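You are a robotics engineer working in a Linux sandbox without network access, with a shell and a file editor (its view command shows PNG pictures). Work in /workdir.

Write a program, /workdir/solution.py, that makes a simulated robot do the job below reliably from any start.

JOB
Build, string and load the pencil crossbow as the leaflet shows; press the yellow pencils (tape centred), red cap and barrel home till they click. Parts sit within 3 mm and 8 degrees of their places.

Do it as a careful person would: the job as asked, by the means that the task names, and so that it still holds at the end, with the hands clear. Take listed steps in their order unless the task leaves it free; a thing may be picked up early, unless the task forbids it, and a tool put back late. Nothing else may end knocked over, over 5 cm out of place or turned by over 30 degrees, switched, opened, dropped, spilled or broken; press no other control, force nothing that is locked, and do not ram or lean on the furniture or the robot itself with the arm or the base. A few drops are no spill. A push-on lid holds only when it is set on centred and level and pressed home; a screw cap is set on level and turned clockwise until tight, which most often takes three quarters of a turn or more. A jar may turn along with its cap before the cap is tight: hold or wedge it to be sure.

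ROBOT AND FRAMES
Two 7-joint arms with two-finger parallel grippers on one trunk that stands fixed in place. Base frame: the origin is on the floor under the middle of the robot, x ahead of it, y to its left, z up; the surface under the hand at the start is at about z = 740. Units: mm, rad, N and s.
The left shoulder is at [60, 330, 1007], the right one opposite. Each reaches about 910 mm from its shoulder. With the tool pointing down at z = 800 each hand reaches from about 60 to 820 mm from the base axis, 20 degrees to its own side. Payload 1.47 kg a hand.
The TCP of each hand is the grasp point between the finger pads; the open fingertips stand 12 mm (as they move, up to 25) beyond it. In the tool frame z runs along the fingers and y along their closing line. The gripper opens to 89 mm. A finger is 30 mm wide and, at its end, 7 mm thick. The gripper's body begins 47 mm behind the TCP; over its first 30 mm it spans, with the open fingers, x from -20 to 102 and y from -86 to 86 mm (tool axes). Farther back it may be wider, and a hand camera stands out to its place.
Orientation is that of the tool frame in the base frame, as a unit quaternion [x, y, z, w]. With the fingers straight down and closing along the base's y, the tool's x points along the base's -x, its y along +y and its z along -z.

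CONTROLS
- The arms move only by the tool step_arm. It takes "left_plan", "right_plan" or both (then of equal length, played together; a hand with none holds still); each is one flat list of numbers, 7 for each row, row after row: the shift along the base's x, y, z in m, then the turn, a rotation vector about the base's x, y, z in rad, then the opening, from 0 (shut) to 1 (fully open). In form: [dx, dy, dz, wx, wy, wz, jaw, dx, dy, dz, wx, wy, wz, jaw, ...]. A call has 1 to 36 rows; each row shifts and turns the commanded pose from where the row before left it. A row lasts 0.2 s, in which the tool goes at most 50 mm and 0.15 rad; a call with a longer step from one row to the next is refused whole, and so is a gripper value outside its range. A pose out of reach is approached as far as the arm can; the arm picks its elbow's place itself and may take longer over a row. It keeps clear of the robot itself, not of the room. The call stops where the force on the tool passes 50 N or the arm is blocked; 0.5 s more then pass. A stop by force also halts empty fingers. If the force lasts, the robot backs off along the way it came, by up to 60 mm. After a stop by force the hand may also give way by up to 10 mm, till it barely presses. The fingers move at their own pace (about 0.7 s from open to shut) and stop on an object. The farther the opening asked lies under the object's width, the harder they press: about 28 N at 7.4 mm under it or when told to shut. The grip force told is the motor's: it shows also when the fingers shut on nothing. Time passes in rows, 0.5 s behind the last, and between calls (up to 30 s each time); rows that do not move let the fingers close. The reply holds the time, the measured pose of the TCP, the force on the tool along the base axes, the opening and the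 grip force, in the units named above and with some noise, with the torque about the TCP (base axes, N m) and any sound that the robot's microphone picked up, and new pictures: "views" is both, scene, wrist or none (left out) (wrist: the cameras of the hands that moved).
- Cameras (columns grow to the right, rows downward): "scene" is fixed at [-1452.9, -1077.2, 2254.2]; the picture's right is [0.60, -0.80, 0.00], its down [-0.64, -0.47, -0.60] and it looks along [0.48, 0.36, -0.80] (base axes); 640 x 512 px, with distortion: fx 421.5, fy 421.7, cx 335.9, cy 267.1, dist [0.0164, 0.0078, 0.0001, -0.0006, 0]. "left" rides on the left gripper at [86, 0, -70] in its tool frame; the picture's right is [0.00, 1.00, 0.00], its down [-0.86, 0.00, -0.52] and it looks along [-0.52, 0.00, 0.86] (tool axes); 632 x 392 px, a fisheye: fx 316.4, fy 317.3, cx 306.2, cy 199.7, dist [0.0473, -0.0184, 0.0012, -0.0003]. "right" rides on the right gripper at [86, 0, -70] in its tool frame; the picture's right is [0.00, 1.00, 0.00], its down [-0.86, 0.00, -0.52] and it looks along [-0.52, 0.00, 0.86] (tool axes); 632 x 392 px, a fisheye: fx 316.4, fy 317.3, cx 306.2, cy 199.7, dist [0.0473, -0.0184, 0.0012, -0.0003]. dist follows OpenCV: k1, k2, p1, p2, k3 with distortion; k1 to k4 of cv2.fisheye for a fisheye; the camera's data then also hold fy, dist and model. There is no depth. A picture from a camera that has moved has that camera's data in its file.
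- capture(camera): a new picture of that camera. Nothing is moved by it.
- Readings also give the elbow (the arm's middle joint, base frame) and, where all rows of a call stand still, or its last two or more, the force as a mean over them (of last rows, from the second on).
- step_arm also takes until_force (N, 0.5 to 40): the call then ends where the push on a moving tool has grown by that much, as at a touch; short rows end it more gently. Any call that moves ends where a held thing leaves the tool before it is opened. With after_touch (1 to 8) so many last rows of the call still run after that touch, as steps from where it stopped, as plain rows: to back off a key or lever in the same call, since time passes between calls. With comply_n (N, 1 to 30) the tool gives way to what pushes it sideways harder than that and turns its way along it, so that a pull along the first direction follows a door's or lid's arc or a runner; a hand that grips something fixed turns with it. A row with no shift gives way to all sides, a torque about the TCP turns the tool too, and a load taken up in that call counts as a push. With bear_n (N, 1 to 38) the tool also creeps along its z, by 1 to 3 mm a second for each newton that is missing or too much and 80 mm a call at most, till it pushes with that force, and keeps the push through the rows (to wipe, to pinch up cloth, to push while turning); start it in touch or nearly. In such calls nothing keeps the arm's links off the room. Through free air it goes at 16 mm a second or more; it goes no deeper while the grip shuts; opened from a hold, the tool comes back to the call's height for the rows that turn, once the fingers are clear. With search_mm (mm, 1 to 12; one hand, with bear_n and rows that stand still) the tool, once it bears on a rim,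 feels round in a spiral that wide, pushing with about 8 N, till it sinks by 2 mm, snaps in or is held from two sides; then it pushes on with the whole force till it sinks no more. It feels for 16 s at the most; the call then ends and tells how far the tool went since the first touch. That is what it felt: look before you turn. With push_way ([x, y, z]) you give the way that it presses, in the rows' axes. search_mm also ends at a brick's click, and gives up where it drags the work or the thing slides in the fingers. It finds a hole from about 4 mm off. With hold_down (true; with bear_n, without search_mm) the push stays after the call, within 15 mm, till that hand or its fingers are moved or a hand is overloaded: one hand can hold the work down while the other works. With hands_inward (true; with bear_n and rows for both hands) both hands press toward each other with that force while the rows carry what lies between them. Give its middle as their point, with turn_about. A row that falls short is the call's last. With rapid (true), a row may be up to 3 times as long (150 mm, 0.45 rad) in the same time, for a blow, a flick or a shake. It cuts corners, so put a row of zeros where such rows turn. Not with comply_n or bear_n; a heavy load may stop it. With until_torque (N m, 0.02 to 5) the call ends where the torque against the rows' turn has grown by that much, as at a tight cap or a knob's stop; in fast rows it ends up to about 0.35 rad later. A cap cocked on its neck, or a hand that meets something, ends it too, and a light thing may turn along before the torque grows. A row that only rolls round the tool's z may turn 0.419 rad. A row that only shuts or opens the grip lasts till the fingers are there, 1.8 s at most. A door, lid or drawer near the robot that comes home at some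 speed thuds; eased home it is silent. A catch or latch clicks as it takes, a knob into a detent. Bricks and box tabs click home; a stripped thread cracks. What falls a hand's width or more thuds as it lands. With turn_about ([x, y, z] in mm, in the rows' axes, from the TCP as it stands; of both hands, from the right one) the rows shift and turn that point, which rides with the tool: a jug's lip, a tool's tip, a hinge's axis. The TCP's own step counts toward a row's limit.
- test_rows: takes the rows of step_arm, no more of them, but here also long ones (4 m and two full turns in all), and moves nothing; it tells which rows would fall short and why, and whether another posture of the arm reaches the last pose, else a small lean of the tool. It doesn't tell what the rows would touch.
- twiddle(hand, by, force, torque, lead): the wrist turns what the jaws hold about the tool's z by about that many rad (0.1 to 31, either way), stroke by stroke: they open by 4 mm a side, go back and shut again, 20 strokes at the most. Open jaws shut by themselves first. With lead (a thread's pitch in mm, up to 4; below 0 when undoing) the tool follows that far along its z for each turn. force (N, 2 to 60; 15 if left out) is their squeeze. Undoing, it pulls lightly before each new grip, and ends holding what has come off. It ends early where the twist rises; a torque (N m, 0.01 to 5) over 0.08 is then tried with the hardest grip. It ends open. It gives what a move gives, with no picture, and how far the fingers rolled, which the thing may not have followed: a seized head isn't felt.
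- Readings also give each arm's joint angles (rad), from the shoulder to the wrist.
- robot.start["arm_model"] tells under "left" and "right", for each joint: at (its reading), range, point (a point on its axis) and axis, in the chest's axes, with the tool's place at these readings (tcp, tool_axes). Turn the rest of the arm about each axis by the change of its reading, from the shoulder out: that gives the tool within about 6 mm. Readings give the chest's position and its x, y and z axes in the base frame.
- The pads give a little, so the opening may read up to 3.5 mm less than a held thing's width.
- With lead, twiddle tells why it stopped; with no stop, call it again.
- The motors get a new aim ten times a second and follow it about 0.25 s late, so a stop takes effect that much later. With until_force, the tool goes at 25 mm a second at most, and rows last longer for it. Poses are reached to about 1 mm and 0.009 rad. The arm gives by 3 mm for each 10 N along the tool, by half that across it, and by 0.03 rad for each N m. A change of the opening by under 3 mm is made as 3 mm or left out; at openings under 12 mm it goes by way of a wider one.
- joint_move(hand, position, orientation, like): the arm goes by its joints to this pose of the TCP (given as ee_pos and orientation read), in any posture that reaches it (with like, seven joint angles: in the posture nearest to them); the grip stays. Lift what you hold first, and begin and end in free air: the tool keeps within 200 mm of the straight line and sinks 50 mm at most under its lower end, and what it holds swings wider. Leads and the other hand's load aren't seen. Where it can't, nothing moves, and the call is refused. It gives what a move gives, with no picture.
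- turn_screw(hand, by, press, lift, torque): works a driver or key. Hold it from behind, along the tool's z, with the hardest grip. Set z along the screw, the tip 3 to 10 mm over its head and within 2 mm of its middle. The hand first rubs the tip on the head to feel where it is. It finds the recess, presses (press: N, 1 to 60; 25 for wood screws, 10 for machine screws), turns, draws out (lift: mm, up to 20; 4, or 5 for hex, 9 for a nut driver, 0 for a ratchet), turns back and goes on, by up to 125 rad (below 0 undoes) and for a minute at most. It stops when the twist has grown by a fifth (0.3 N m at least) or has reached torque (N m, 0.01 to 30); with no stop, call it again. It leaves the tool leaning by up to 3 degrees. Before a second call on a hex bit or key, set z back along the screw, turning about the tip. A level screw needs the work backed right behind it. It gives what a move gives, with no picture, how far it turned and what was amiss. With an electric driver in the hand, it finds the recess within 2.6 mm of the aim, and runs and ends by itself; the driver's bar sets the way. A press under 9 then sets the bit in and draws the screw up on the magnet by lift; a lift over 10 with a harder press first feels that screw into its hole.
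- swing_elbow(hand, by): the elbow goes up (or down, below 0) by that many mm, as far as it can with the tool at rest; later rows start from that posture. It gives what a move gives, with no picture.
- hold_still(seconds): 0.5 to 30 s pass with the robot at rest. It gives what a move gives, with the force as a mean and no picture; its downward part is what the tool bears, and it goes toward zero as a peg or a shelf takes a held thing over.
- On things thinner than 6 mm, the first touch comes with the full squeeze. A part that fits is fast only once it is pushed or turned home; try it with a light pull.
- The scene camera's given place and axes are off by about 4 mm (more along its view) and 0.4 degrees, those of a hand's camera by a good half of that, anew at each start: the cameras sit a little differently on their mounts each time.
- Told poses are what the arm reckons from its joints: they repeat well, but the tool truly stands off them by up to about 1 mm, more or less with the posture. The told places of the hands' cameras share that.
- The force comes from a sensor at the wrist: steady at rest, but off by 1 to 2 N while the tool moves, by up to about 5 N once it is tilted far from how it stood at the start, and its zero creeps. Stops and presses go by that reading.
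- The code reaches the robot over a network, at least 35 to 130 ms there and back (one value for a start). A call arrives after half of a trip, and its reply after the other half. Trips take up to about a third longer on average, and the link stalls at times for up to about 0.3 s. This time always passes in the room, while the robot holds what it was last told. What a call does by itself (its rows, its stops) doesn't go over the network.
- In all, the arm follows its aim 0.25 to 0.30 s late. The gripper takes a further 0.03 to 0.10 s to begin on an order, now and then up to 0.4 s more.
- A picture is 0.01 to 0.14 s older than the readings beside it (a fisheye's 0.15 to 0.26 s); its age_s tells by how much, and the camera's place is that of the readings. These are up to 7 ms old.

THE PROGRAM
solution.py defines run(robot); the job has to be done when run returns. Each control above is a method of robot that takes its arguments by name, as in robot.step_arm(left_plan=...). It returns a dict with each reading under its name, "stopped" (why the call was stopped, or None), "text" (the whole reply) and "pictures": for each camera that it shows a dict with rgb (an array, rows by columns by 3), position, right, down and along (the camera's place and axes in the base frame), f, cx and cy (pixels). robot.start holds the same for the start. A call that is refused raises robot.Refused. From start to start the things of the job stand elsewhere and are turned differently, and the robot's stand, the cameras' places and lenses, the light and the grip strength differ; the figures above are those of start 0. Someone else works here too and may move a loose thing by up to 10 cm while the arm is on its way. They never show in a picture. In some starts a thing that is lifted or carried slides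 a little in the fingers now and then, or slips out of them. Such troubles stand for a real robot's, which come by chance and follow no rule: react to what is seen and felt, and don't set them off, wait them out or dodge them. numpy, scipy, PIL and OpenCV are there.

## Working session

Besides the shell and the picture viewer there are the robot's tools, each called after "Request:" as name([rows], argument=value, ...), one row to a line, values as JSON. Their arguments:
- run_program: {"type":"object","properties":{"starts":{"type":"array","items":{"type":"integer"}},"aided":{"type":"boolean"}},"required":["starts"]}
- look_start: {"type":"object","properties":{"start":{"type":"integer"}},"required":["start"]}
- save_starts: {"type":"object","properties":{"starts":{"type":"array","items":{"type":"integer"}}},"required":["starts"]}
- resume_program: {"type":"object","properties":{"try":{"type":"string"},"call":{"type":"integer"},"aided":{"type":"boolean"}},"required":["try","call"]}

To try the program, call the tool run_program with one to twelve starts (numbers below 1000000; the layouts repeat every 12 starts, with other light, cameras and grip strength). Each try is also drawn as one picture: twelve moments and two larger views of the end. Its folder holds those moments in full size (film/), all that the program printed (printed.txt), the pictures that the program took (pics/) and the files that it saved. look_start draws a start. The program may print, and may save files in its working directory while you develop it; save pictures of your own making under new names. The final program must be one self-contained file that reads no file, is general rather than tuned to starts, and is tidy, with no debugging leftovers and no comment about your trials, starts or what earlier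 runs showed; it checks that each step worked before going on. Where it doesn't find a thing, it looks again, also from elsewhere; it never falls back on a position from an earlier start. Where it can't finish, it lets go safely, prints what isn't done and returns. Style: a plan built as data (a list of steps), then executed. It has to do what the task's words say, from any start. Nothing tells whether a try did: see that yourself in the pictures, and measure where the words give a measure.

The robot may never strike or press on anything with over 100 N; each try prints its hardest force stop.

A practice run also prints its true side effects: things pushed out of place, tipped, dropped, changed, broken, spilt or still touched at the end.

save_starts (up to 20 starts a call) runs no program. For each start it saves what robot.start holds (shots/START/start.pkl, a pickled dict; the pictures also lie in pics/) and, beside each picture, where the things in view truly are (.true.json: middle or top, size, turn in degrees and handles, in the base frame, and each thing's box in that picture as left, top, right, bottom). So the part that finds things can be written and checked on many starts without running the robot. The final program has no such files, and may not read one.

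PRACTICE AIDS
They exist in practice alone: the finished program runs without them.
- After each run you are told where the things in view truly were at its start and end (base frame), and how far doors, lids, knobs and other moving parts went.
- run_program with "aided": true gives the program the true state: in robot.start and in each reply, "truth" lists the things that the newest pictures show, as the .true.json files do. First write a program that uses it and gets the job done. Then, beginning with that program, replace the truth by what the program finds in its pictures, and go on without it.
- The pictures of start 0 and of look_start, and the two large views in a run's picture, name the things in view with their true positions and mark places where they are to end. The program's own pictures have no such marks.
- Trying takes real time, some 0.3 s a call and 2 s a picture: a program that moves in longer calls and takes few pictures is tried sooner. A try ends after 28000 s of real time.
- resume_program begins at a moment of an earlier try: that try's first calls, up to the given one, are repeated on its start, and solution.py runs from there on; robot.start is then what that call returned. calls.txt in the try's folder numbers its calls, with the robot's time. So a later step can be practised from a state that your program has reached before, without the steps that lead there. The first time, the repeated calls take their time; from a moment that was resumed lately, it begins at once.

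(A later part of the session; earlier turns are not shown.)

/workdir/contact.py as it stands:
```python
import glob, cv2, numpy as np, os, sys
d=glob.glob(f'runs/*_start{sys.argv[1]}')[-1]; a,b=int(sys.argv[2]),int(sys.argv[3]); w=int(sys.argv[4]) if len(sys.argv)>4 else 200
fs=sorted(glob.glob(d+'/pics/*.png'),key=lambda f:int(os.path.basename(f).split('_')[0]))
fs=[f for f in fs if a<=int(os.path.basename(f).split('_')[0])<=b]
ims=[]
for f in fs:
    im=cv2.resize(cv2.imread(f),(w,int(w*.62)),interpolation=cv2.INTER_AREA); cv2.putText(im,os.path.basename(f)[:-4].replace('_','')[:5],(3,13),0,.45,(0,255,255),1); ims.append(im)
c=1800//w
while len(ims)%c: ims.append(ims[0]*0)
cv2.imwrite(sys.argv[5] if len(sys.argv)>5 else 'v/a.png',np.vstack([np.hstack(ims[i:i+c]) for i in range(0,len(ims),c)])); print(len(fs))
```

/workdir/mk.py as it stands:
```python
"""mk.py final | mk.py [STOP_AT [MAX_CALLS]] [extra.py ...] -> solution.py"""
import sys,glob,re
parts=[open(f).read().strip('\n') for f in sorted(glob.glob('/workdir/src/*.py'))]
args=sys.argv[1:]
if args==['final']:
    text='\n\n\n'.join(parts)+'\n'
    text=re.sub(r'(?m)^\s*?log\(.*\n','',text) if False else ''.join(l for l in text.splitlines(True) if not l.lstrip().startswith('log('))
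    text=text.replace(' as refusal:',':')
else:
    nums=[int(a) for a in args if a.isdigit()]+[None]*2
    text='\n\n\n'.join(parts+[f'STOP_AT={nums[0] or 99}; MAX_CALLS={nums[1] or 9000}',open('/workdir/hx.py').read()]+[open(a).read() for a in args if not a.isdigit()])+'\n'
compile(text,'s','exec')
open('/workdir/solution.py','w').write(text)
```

View /workdir/v/a.png

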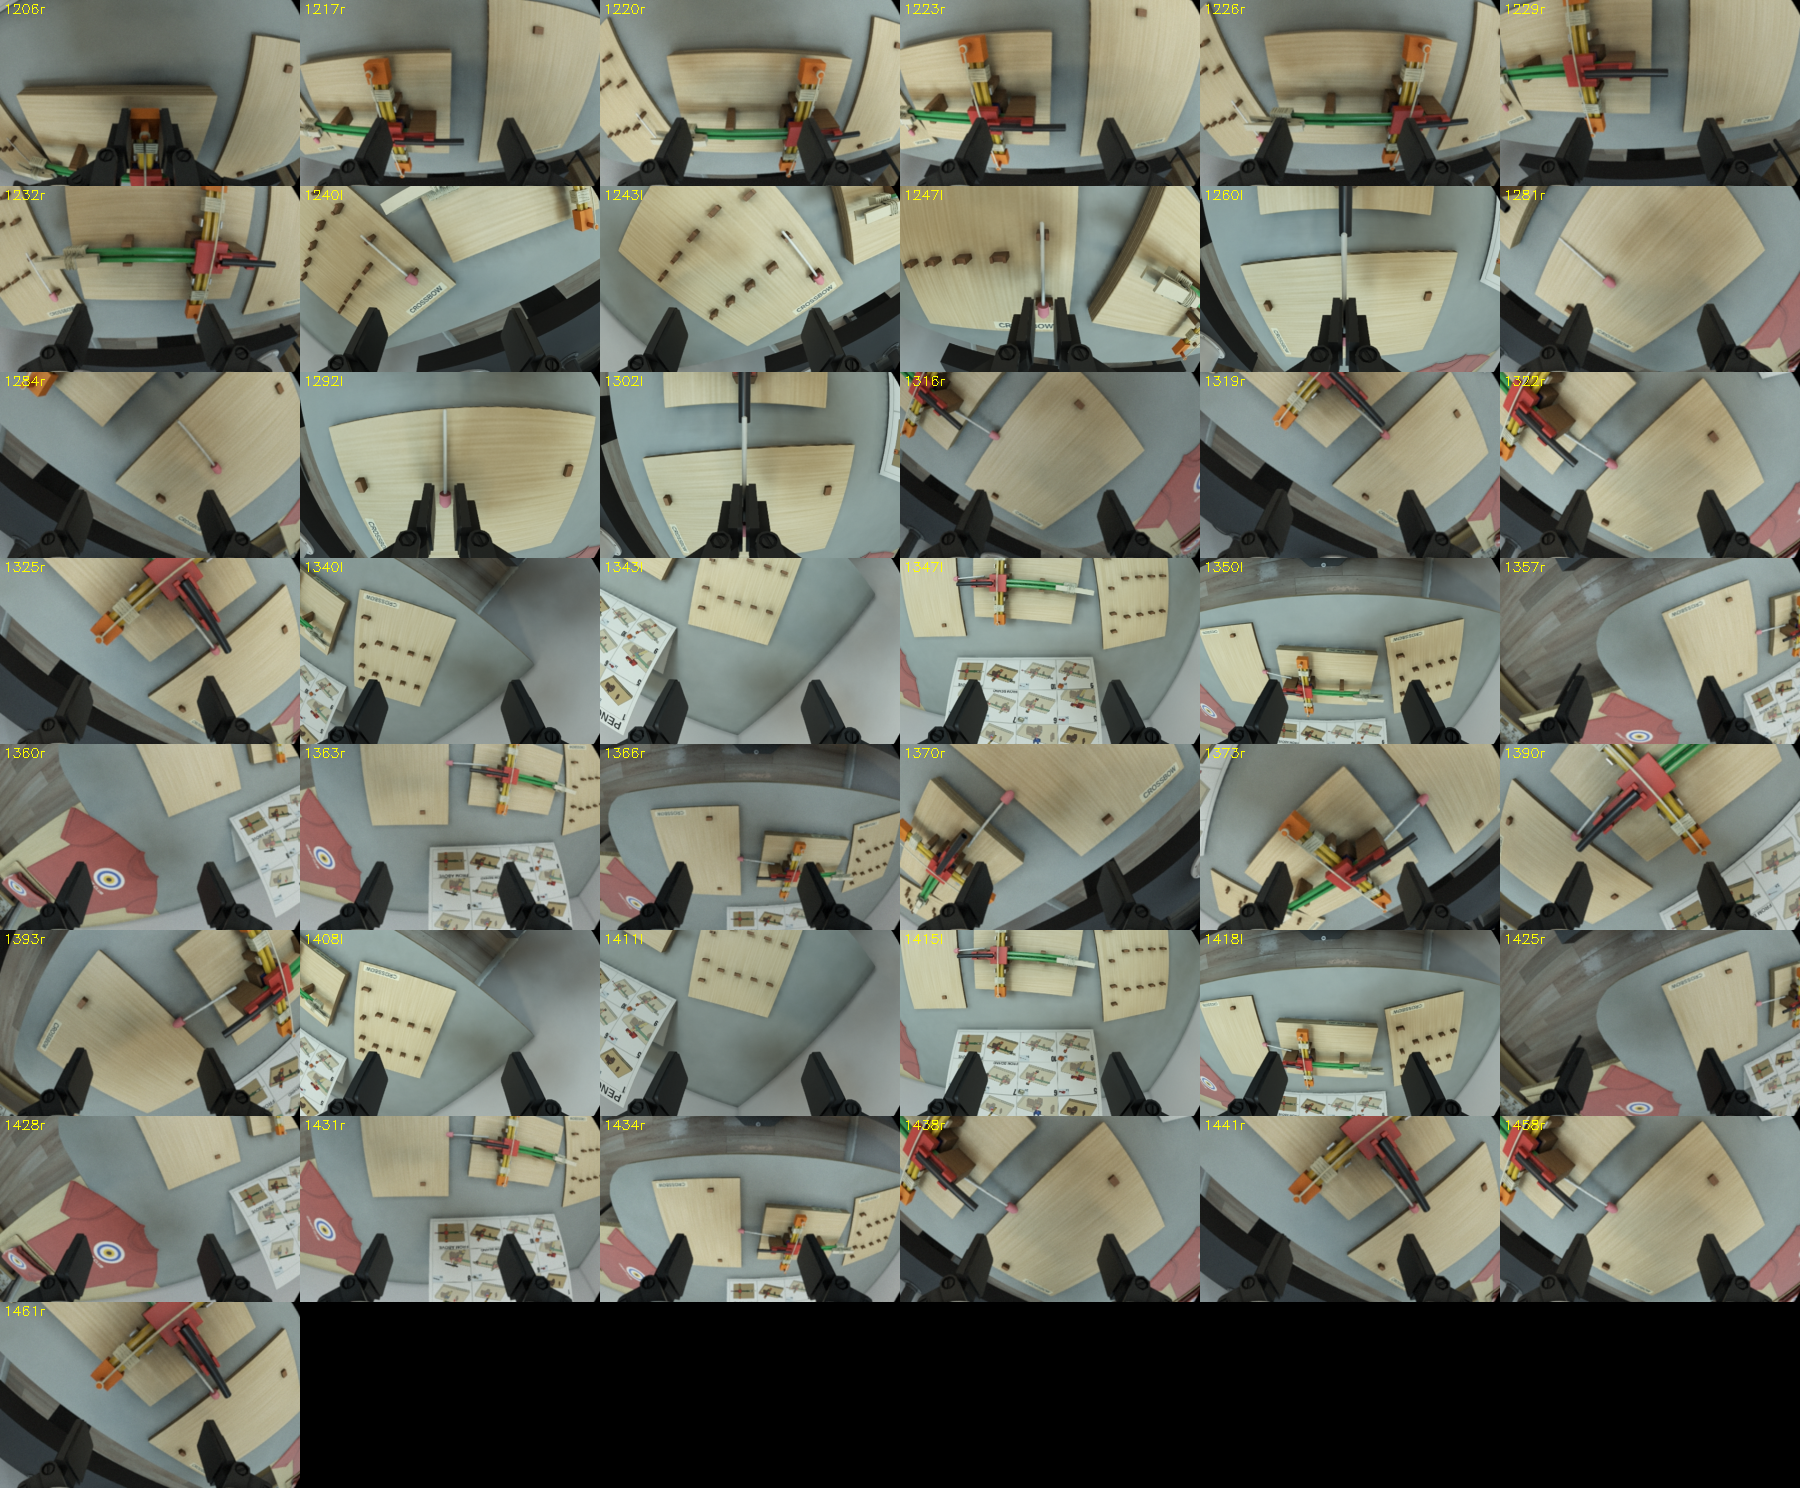

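```bash
cd /workdir && export OMP_NUM_THREADS=1 && python contact.py 206 880 1130 225 v/b.png; python - <<'EOF'
import cv2,numpy as np,glob,os
fs=['1260_left','1302_left','1292_left']
ls=sorted(glob.glob('runs/036_start205/pics/*_left.png'),key=lambda f:int(os.path.basename(f).split('_')[0]))
print([os.path.basename(f)[:-9] for f in ls if 140<int(os.path.basename(f).split('_')[0])<420])
EOF
python contact.py 205 150 400 225 v/a.png; cat hx.py; sed -n 1,24p dev.py; grep -n "ran into" -B25 -A6 src/e_arm.py
```

```text
34
['150', '153', '160', '171', '271', '274', '280', '294', '380', '383', '390', '403', '417']
31
import pickle, time, os, sys, traceback
np.set_printoptions(suppress=True,precision=2,linewidth=170)
NAMES={'saddle':'cross saddle','cap':'cross cap','tip':'string tip','band':'wound band','peg':'banded clothes peg','yellow':'taped pencil','green':'stock pencil','barrel':'short barrel','dart':'eraser-tipped dart'}
_H={}
def log(*a):
    if 'f' not in _H: _H['f']=open('log.txt','a')
    r=_H.get('robot'); print(f"{r.n:4d}" if r else '',*a,file=_H['f'],flush=True)
    if a and a[0]=='FAILURE': print(r.n,*a); r.fails+=1
MAX_FAILS=7
def rel(A,B):
    d=twist_between(np.eye(4),inverse(A)@B); return np.r_[d[:3],np.degrees(d[3:])]
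def TRUTH(part):
    r=_H.get('robot'); ts=[t for t in (r.lasttruth if r else []) if NAMES[part.kind] in t['name']]
    if not ts: return ''
    t=min(ts,key=lambda t:np.linalg.norm(np.array(t['centre'])-part.middle()))
    return f"ERR {part.middle()-t['centre']} true yaw {t.get('yaw')} tilt {t.get('tilt')}"
def DESCRIBE(c):
    if c is None: return None
    U=c.T@c.grip.tool; V=c.seat.poses[-1]@c.grip.tool
    return f"{c.arm.hand} cost {c.cost:.2f} w {c.grip.width} open {c.opening} drop {c.drop} tip {apply(c.grip.tool,[0,0,fingertip(c.grip.width)])} lean {angle(U[:3,2],-EZ):.0f}>{angle(V[:3,2],-EZ):.0f} yaw {stance(U)[6]:.0f}>{stance(V)[6]:.0f} seatcost {c.seat.cost:.1f}"
def WHERE():
    return '>'.join(f.name for f in traceback.extract_tb(sys.exc_info()[2])[1:])
class Proxy:
    def __init__(s,r,n=0): s.r=r; s.n=n; s.start=r.start; s.Refused=r.Refused; s.lasttruth=[]; s.fails=0; s.note(r.start); s.times=collections.Counter(); s.clock=r.start['clock']
    def note(s,rep):
        if rep.get('truth'): s.lasttruth=rep['truth']
    def __getattr__(s,k):
        f=getattr(s.r,k)
        def g(**kw):
            if s.n>MAX_CALLS or s.fails>MAX_FAILS: raise Enough()
            s.n+=1; rep=f(**kw); s.note(rep)
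            if k!='capture' and k!='test_rows':
                extra={a:b for a,b in rep.items() if not a.startswith(('left_','right_','chest','stopped in','stops so')) and 'joints allow' not in a and a not in('text','pictures','truth','clock') and b is not None}
                if 'by as much' in extra.get('stopped',''): del extra['stopped']
                if extra: log('   #',rep['clock'],str(extra)[:300])
            if k=='test_rows' and 'every row' not in rep['text']: log('   #',rep['text'][:200])
            return rep
        return g
_look=Arm.look
def look(self):
    v=_look(self); n=_H['robot'].n; tag=sys._getframe(1).f_code.co_name
    if tag=='inspect': tag=sys._getframe(2).f_code.co_name
    pickle.dump(dict(hand=v.hand,told=v.mount.told,merr=v.mount.error,wood=v.mount.wood,rgb=v.rgb,focal=v.focal,middle=v.middle,dist=v.dist,reading=v.reading,error=v.error,opening=v.opening,truth=_H['robot'].lasttruth,
        bodies=[(b.kind,b.T) for b in _H['cell'].bodies()],load=self.load and (self.load.kind,self.load.T)),open(f'k_{n:04d}_{tag.replace("_","")}.pkl','wb'))
    return v
Arm.look=look
class _P(pickle.Pickler):
    def persistent_id(s,o):
        if isinstance(o,Shape): return ('shape',[k for k,v in SHAPES.items() if v is o][0])
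        if isinstance(o,Proxy): return ('robot',0)
        if o is _Cell: return ('class','_Cell')
        if isinstance(o,type) and globals().get(o.__name__) is o: return ('class',o.__name__)
        if o is _H['cell'].rig.reply: return ('reply',0)
class _U(pickle.Unpickler):
    def persistent_load(s,p):
        return SHAPES[p[1]] if p[0]=='shape' else _H['robot'] if p[0]=='robot' else _H['robot'].start if p[0]=='reply' else globals()[p[1]]
_perform=perform
def perform(cell,action,name):
    k=PLAN.index((action,name)); r=_H['robot']
    if k<_H['first']: return None
    if k>=STOP_AT: return 'dev stop'
    if k>_H['first']:
        _P(open(f'cp_{k:02d}.pkl','wb')).dump((cell,r.n,k,{h:cell.rig.reply[h] for h in cell.rig.reply if h not in('pictures',)})); log('CHECKPOINT',k,'cpu',round(time.process_time()),'rss',__import__('resource').getrusage(0).ru_maxrss//1024,time.strftime('%H:%M'))
    return _perform(cell,action,name)
ATTEMPTS=5
class Enough(BaseException): pass
_Cell=Cell; _run=run
def run(robot):
    global Cell
    r=_H['robot']=Proxy(robot); _H['first']=0
    if robot.start['clock']>1:
        _H['cell']=None; cell,r.n,_H['first'],reply=min((_U(open(f,'rb')).load() for f in open('/workdir/resume.txt').read().split()),key=lambda c:abs(c[3]['clock']-robot.start['clock']))
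        cell.rig.reply=dict(reply,**robot.start)
    else: cell=_Cell(r,[kind for kind,_ in SEATS.values()])
    _H['cell']=cell; Cell=lambda *a:cell
    try: _run(r)
    except Enough: print('enough'); log('ENOUGH')
    except Exception:
        log(traceback.format_exc()); print(traceback.format_exc()[-700:])
    log('END',cell.rig.reply['clock'],'cpu',round(time.process_time())); print('calls',r.n,'cpu',round(time.process_time()))
import sys,glob,os,pickle,json,inspect,time
import numpy as np
np.set_printoptions(suppress=True,precision=2,linewidth=170)
for _f in sorted(glob.glob('/workdir/src/*.py')):
    exec(compile(open(_f).read(),_f,'exec'),globals())
from scipy.optimize import least_squares
def ld(f): return np.load(f,allow_pickle=True).item()
def defaults(f): return {k:v.default for k,v in inspect.signature(f).parameters.items()}
def crop(view,P,half,size=400,bodies=(),gain=1.15,label=None,fing=True):
    P=np.array(P,float); C=view.camera(); o=C[:3,3]; z=P-o; D=np.linalg.norm(z); z/=D
    x=-C[:3,0]; x=unit(x-z*(x@z)); y=np.cross(z,x)
    g=(np.arange(size)-(size-1)/2)/(size/2)*half
    u,v=np.meshgrid(g,g); m=view.project(P+u[...,None]*x+v[...,None]*y).astype(np.float32)
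    im=cv2.remap(np.ascontiguousarray(view.rgb[:,:,::-1]),m[...,0],m[...,1],cv2.INTER_CUBIC)
    im=np.clip(255*(im/255.)**0.8*gain,0,255).astype(np.uint8)
    others=list(bodies)+([Body(fingers(view.opening),np.eye(4),hand=view.hand)] if fing else [])
    for k,b in enumerate(bodies):
        if b.seen_at(view) is None: continue
        idx,_=visible_edges(view,b,others); d=apply(b.seen_at(view),b.shape.points[idx])-o; d=d*(D/(d@z))[:,None]
        for p in np.stack([d@x,d@y],-1)/half*(size/2)+(size-1)/2:
            if abs(p).max()<5000: cv2.circle(im,(int(p[0]*4),int(p[1]*4)),4,[(255,255,0),(255,0,255),(0,255,255),(0,255,0)][k%4],-1,cv2.LINE_AA,2)
    if label is not None: cv2.putText(im,str(label),(5,18),0,0.55,(0,0,255),2)
    return im
def sheet(ims,cols,name='/workdir/v/a.png'):
186-        return self.force()
187-
188-    def set_jaw(self, opening):
189-        if opening != self.jaw:
190-            self.jaw = opening
191-            self.play(self.still(2))
192-
193-    def look(self):
194-        picture = self.rig.robot.capture(camera=self.hand)["pictures"][self.hand]
195-        return View(self.hand, self.mount, picture, self.read("ee_pos"), self.opening())
196-
197-
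198-class Rig:
199-    """The robot, its last readings, and how many clips it has heard take and come undone."""
200-
201-    def __init__(self, robot):
202-        self.robot, self.reply = robot, robot.start
203-        self.clicks = self.undone = 0
204-        self.arms = {hand: Arm(self, hand) for hand in HANDS}
205-
206-    def take(self, reply):
207-        self.reply = reply
208-        self.clicks += any(word in str(reply.get("heard")) for word in ("snap", "click"))
209-        self.undone += "pop" in str(reply.get("heard"))
210-        if "passed its limit" in str(reply["stopped"]):
211:            raise Failure("a hand ran into something")
212-
213-    def other(self, arm):
214-        return self.arms["left" if arm.hand == "right" else "right"]
```

View /workdir/v/b.png

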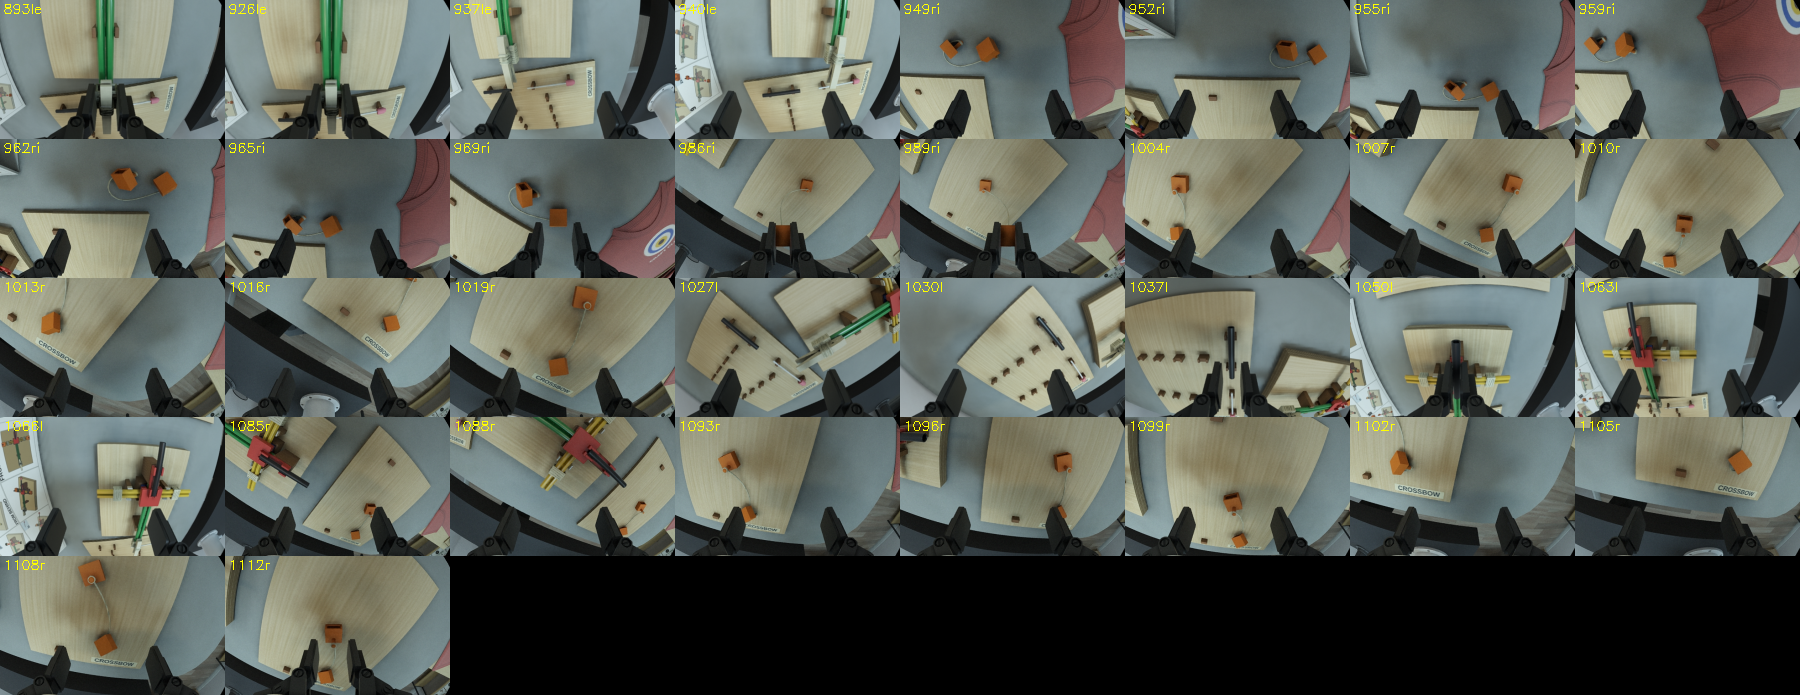

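View /workdir/v/a.png

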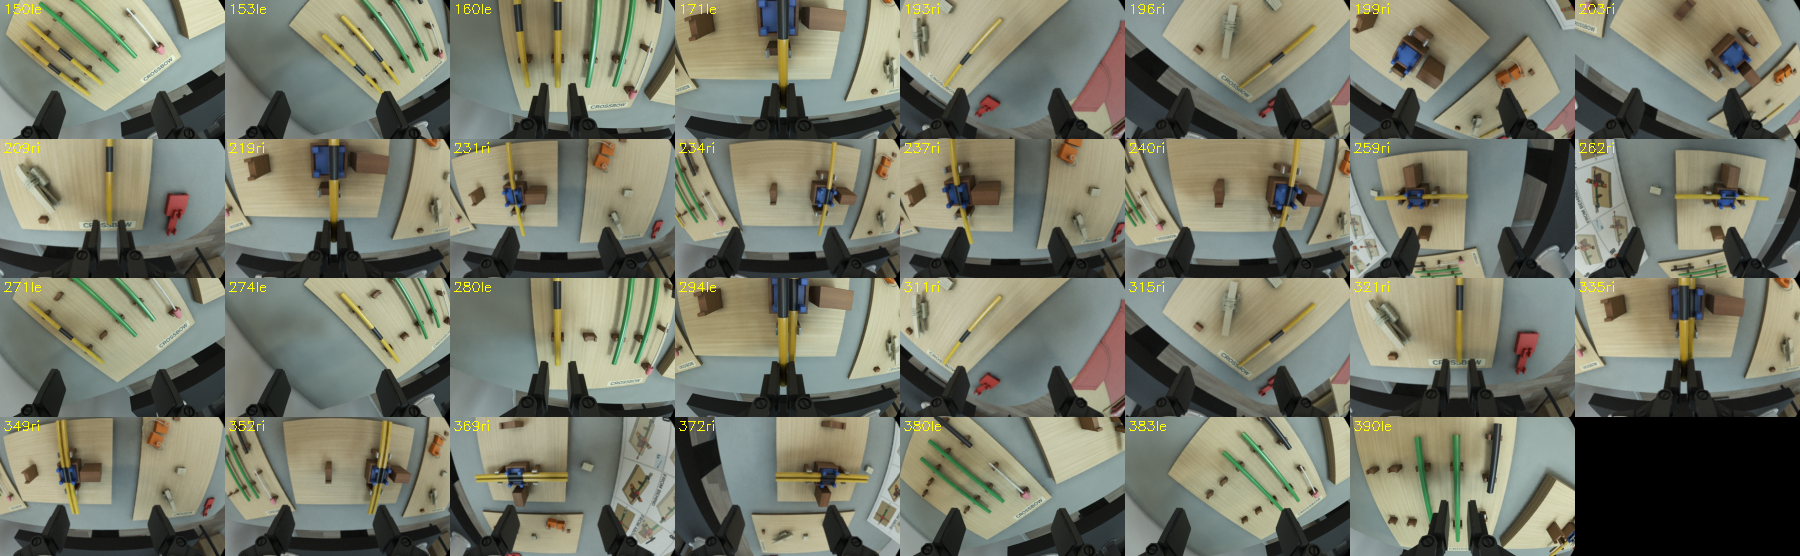

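```bash
cd /workdir && export OMP_NUM_THREADS=1 && grep -n "def push_home" -A42 src/h_steps.py; sed -n '1005,1040p' runs/036_start206/calls.txt | tr '\n' ';'; python mk.py 99 2600
```

```text
290:def push_home(cell, name):
291-    """Presses on a part with the fingertips, harder and harder until it clicks. Gives the arm that did it."""
292-    point, across, opening, force = PRESSES[name]
293-    aside, clicks = (inverse(cell.jig()) @ cell.built[name].T - SEATS[name][1])[0, 3], cell.rig.clicks
294-    top = cell.jig() @ shift(*point) @ shift(aside, 0, fingertip(opening))
295-    frames = [raised(top, up) @ turn(EZ, across + 90) for up in (22, 4)]
296-    arm, (above, near) = upright_hand(cell, frames, opening, [])
297-    cell.travel(arm, above, opening)
298-    if not arm.move(near, mm=5, until_force=3):
299-        arm.settle(near)
300-        arm.move(raised(near, -9), mm=1, until_force=3)
301-    for push in np.minimum(force + np.array([0, 7, 14]), 38):
302-        if cell.rig.clicks > clicks:
303-            break
304-        arm.move(raised(near, -30), mm=0.8, until_force=float(push))
305-        log("   pressed", push, rel(raised(near, -4), arm.tool()), arm.force(), cell.rig.clicks - clicks)
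306-    arm.lift(APPROACH)
307-    return arm
308-
309-
310-def press(cell, name):
311-    """Presses a part home, unless it has clicked as it was laid."""
312-    if name not in cell.built:
313-        lay(cell, name)
314-    arm = push_home(cell, name) if cell.rig.clicks == cell.clicks else cell.handiest(goal(cell, name)[:3, 3])
315-    if cell.rig.clicks == cell.clicks:
316-        disown(cell, name)
317-        raise Failure(f"the {name} did not click")
318-    if not examine(cell, arm, name):
319-        raise Failure(f"the {name} was not made out")
320-    cell.clicks = cell.rig.clicks
321-
322-
323-def refasten(cell):
324-    """Presses the cap and the barrel home again, after a clip was heard to come undone."""
325-    for name in [name for name in ("cap", "barrel") if name in cell.built and cell.rig.undone]:
326-        if not examine(cell, push_home(cell, name), name) or not lined_up(cell.built[name], goal(cell, name)):
327-            raise Failure(f"the {name} has come undone")
328-    cell.rig.undone = 0
329-
330-
331-def out_from(T, thread, distance, up=0.0):
332-    """The pose of a part that is still some way from its seat on its guides."""
1005 1262.6 s capture;1006 1262.7 s test_rows;1007 1264.3 s step_arm;1008 1264.4 s capture;1009 1266.7 s step_arm;1010 1269.2 s joint_move;1011 1269.3 s test_rows;1012 1270.6 s step_arm;1013 1272.0 s step_arm;1014 1273.0 s step_arm;1015 1274.1 s step_arm;1016 1275.1 s step_arm;1017 1276.2 s step_arm;1018 1278.2 s step_arm;1019 1281.2 s step_arm;1020 1282.1 s step_arm;1021 1284.4 s joint_move;1022 1284.5 s test_rows;1023 1285.8 s step_arm;1024 1287.8 s joint_move;1025 1287.9 s test_rows;1026 1289.1 s step_arm;1027 1289.2 s capture;1028 1289.3 s test_rows;1029 1291.2 s step_arm;1030 1291.2 s capture;1031 1294.1 s joint_move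;1032 1294.2 s test_rows;1033 1296.4 s step_arm;1034 1296.5 s capture;1035 1296.6 s test_rows;1036 1298.4 s step_arm;1037 1298.5 s capture;1038 1298.6 s test_rows;1039 1300.3 s step_arm;1040 1300.4 s capture;
```

Request:
run_program(starts=[205,206])

```text
start 205: the program ran to its end; ended at 1658 s after 1246 calls; force stops 0; side effects: none; picture: runs/037_start205/film.png
truly, at the start (base frame, mm): crossbow jig middle [515.0, 84.0, 774.0], turned -91.0 degrees; stock pencil middle [516.0, 369.0, 765.0], turned 16.0 degrees; stock pencil middle [527.0, 331.0, 765.0], turned 16.0 degrees; cross saddle middle [354.0, -292.0, 759.0], turned 41.0 degrees; wound band middle [644.0, 39.0, 746.0], turned 162.0 degrees; wound band middle [505.0, -188.0, 755.0], turned -90.0 degrees; banded clothes peg middle [432.0, -175.0, 763.0], turned 34.0 degrees; string tip middle [565.0, -117.0, 764.0], turned -109.0 degrees; string tip middle [591.0, -126.0, 763.0], turned 82.0 degrees; eraser-tipped dart middle [474.0, 275.0, 766.0], turned -164.0 degrees; taped pencil middle [495.0, 447.0, 765.0], turned -74.0 degrees; taped pencil middle [506.0, 408.0, 765.0], turned -74.0 degrees; cross cap middle [374.0, -365.0, 748.0], turned -178.0 degrees; short barrel middle [596.0, 308.0, 765.0], turned 16.0 degrees; bowstring middle [573.0, -111.0, 759.0]; clip board middle [500.0, -203.0, 750.0], turned -90.0 degrees
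truly, at the end (base frame, mm): crossbow jig middle [417.0, 56.0, 774.0], turned -93.0 degrees; stock pencil middle [414.0, 74.0, 804.0], turned -93.0 degrees; stock pencil middle [422.0, 74.0, 804.0], turned -93.0 degrees; cross saddle middle [415.0, 11.0, 798.0], turned 87.0 degrees; wound band middle [468.0, 8.0, 796.0], turned -92.0 degrees; wound band middle [362.0, 14.0, 796.0], turned -93.0 degrees; banded clothes peg middle [423.0, 159.0, 811.0], turned -93.0 degrees; string tip middle [336.0, 16.0, 804.0], turned -93.0 degrees; string tip middle [493.0, 7.0, 804.0], turned 87.0 degrees; eraser-tipped dart middle [412.0, -47.0, 814.0], turned -93.0 degrees; taped pencil middle [415.0, 15.0, 797.0], turned -93.0 degrees; taped pencil middle [414.0, 7.0, 797.0], turned -93.0 degrees; cross cap middle [414.0, -8.0, 810.0], turned -93.0 degrees; short barrel middle [412.0, -38.0, 815.0], turned -93.0 degrees; pencil board middle [507.0, 367.0, 753.0], turned -74.0 degrees
79 FAILURE the jig was not made out survey>calibrate
Setback with the saddle: the jig was not made out.
The crossbow is built, strung and loaded.
calls 1246 cpu 237

start 206: the program ran to its end; ended at 3556 s after 2274 calls; force stops 0; side effects: none; picture: runs/037_start206/film.png
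truly, at the start (base frame, mm): crossbow jig middle [472.0, 41.0, 774.0], turned -93.0 degrees; stock pencil middle [484.0, 309.0, 765.0], turned 7.0 degrees; stock pencil middle [489.0, 270.0, 765.0], turned 7.0 degrees; cross saddle middle [613.0, -85.0, 750.0], turned -12.0 degrees; wound band middle [307.0, -100.0, 746.0], turned -178.0 degrees; wound band middle [455.0, -238.0, 755.0], turned -90.0 degrees; banded clothes peg middle [505.0, -317.0, 758.0], turned -27.0 degrees; string tip middle [658.0, -323.0, 750.0], turned 111.0 degrees; string tip middle [646.0, -377.0, 748.0], turned 127.0 degrees; eraser-tipped dart middle [429.0, 221.0, 766.0], turned -173.0 degrees; taped pencil middle [474.0, 389.0, 765.0], turned -83.0 degrees; taped pencil middle [479.0, 349.0, 765.0], turned -83.0 degrees; cross cap middle [339.0, -424.0, 748.0], turned -28.0 degrees; short barrel middle [554.0, 237.0, 765.0], turned 7.0 degrees; clip board middle [450.0, -253.0, 750.0], turned -90.0 degrees; pencil board middle [474.0, 308.0, 753.0], turned -83.0 degrees
truly, at the end (base frame, mm): crossbow jig middle [480.0, 33.0, 774.0], turned -88.0 degrees; stock pencil middle [484.0, 52.0, 804.0], turned -88.0 degrees; stock pencil middle [476.0, 51.0, 804.0], turned -88.0 degrees; cross saddle middle [482.0, -12.0, 798.0], turned 3.0 degrees; wound band middle [429.0, -14.0, 796.0], turned -88.0 degrees; wound band middle [537.0, -9.0, 796.0], turned -88.0 degrees; banded clothes peg middle [476.0, 138.0, 811.0], turned -87.0 degrees; string tip middle [415.0, -218.0, 762.0], turned -137.0 degrees; string tip middle [400.0, -207.0, 767.0], turned -136.0 degrees; eraser-tipped dart middle [429.0, 222.0, 766.0], turned -173.0 degrees; taped pencil middle [482.0, -7.0,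 797.0], turned -88.0 degrees; taped pencil middle [482.0, -16.0, 797.0], turned -88.0 degrees; cross cap middle [484.0, -30.0, 810.0], turned -87.0 degrees; short barrel middle [485.0, -61.0, 815.0], turned -87.0 degrees; pencil board middle [474.0, 308.0, 753.0], turned -83.0 degrees; bowstring middle [412.0, -207.0, 767.0]
289 FAILURE the green does not sit in the fingers as it should lay>sight_load
Setback with the first green pencil: the green does not sit in the fingers as it should.
1083 FAILURE the right tip is not in its place first_tip>verify
Setback with the right tip: the right tip is not in its place.
The second tip can't be taken by its pin, so the stringing begins anew.
1360 FAILURE the tip slipped out of the fingers second_tip>first_tip>straighten>comb>stand_twin>carry_slowly>follow>check_load
Setback with the left tip: the tip slipped out of the fingers.
1579 FAILURE the tips did not come to stand with their string straight second_tip>first_tip>straighten
Setback with the left tip: the tips did not come to stand with their string straight.
1785 FAILURE the tips did not come to stand with their string straight second_tip>first_tip>straighten
Setback with the left tip: the tips did not come to stand with their string straight.
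2038 FAILURE the tips did not come to stand with their string straight second_tip>first_tip>straighten
Setback with the left tip: the tips did not come to stand with their string straight.
2270 FAILURE the tips did not come to stand with their string straight second_tip>first_tip>straighten
Setback with the left tip: the tips did not come to stand with their string straight.
Stopped because the tips did not come to stand with their string straight. Not done: second_tip left tip; confirm left band; check_string left tip; load dart; confirm right tip; confirm peg
calls 2274 cpu 863
```

```bash
cd /workdir && cp bak/solution_036.py solution.py && cmp solution.py runs/036_start215/solution.py && echo same-as-tested; grep -E "CHECKPOINT|END" runs/037_start206/log.txt | tail -5; grep -E "CHECKPOINT|END" runs/037_start205/log.txt | tail -2; grep -nE "FAILURE|verify right tip|stood|studied tip" runs/037_start206/log.txt | cut -c1-170 | sed -n 1,40p
```

```text
same-as-tested
 873 CHECKPOINT 14 cpu 164 rss 293 09:30
 892 CHECKPOINT 15 cpu 165 rss 293 09:31
1200 CHECKPOINT 16 cpu 201 rss 293 09:49
1206 CHECKPOINT 17 cpu 202 rss 293 09:50
2274 END 3555.8 cpu 863
1236 CHECKPOINT 22 cpu 236 rss 293 09:46
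1246 END 1658.0 cpu 237
164: 289 FAILURE the green does not sit in the fingers as it should lay>sight_load
392: 769    studied tip [ 657.31 -322.52  750.76] tilt 123.6 yaw 30.6 0.72 
401: 778    studied tip [ 646.05 -376.74  747.77] tilt 135.1 yaw 37.0 0.79 
408: 798    stood (array([ 1.99,  1.78, 15.89]), 0, -115, np.float64(0.85), '')
414: 818    studied tip [ 451.15 -250.61  762.9 ] tilt 0.9 yaw -115.0 0.8 
423: 827    studied tip [ 506.27 -164.75  757.1 ] tilt 135.5 yaw 36.7 0.81 
454: 905    studied tip [ 450.98 -250.64  762.85] tilt 0.6 yaw -114.9 0.79 
461: 914    studied tip [ 506.02 -164.73  757.28] tilt 135.5 yaw 37.1 0.76 
502: 996    verify right tip [-5.12  0.16  0.45  3.03  0.26  0.21] [0.33, 0.76, 0.33] [0.94, 1.95, 0.96] 
525:1040    verify right tip [-5.58  0.1   0.33  2.53  0.07  0.55] [0.35, 0.76, 0.35] [0.96, 1.93, 0.96] 
549:1083    verify right tip [-6.09 -0.01  0.39  2.13 -0.95 -1.62] [0.36, 0.76, 0.36] [0.98, 1.93, 0.98] 
550:1083 FAILURE the right tip is not in its place first_tip>verify
556:1092    studied tip [388.93  -6.7  789.73] tilt 177.2 yaw 177.4 0.86 
559:1098    verify right tip [-6.08  0.01  0.37  2.23 -0.94 -1.61] [0.32, 0.78, 0.32] [0.92, 1.94, 0.92] 
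588:1147    verify right tip [-5.08  0.17  0.15  0.29 -0.35  0.22] [0.36, 0.76, 0.36] [0.99, 1.93, 1.01] 
622:1200    verify right tip [-0.21 -0.23 -0.32 -0.04 -0.52 -1.52] [0.81, 0.82] [2.26, 2.27] 
634:1221    studied tip [413.41  72.91 780.25] tilt 0.0 yaw 63.9 0.79 
647:1273    studied tip [409.76  85.92 774.4 ] tilt 135.5 yaw 80.5 0.76 
655:1314    stood None
661:1336    studied tip [ 432.16 -256.27  766.28] tilt 23.9 yaw -57.9 0.74 
668:1345    studied tip [ 522.78 -249.02  765.39] tilt 7.1 yaw -6.3 0.71 
674:1360 FAILURE the tip slipped out of the fingers second_tip>first_tip>straighten>comb>stand_twin>carry_slowly>follow>check_load
688:1381    studied tip [ 498.5  -102.16  752.09] tilt 100.5 yaw -26.7 0.7 
698:1401    studied tip [ 460.   -194.91  760.61] tilt 89.8 yaw -118.4 0.74 
705:1421    stood None
711:1441    studied tip [ 447.42 -255.47  762.45] tilt 82.2 yaw 3.7 0.73 
718:1450    studied tip [ 388.58 -287.87  761.02] tilt 89.5 yaw -155.4 0.74 
725:1473    stood None
731:1493    studied tip [ 478.72 -246.32  756.67] tilt 136.0 yaw -65.0 0.75 
736:1502    studied tip [ 388.03 -287.8   760.43] tilt 90.3 yaw 48.1 0.74 
743:1521    stood None
749:1541    studied tip [ 460.43 -238.53  758.92] tilt 126.1 yaw 66.5 0.74 
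756:1550    studied tip [ 388.7  -288.08  760.98] tilt 90.3 yaw 15.3 0.72 
763:1573    stood None
765:1579 FAILURE the tips did not come to stand with their string straight second_tip>first_tip>straighten
771:1589    studied tip [ 473.38 -240.01  760.3 ] tilt 89.9 yaw -50.1 0.77 
776:1598    studied tip [ 387.76 -288.15  760.44] tilt 90.3 yaw 10.0 0.74 
784:1621    stood None
790:1641    studied tip [ 452.97 -236.54  760.48] tilt 89.8 yaw -44.9 0.73 
797:1650    studied tip [ 389.03 -288.25  760.99] tilt 89.6 yaw -160.2 0.72 
```

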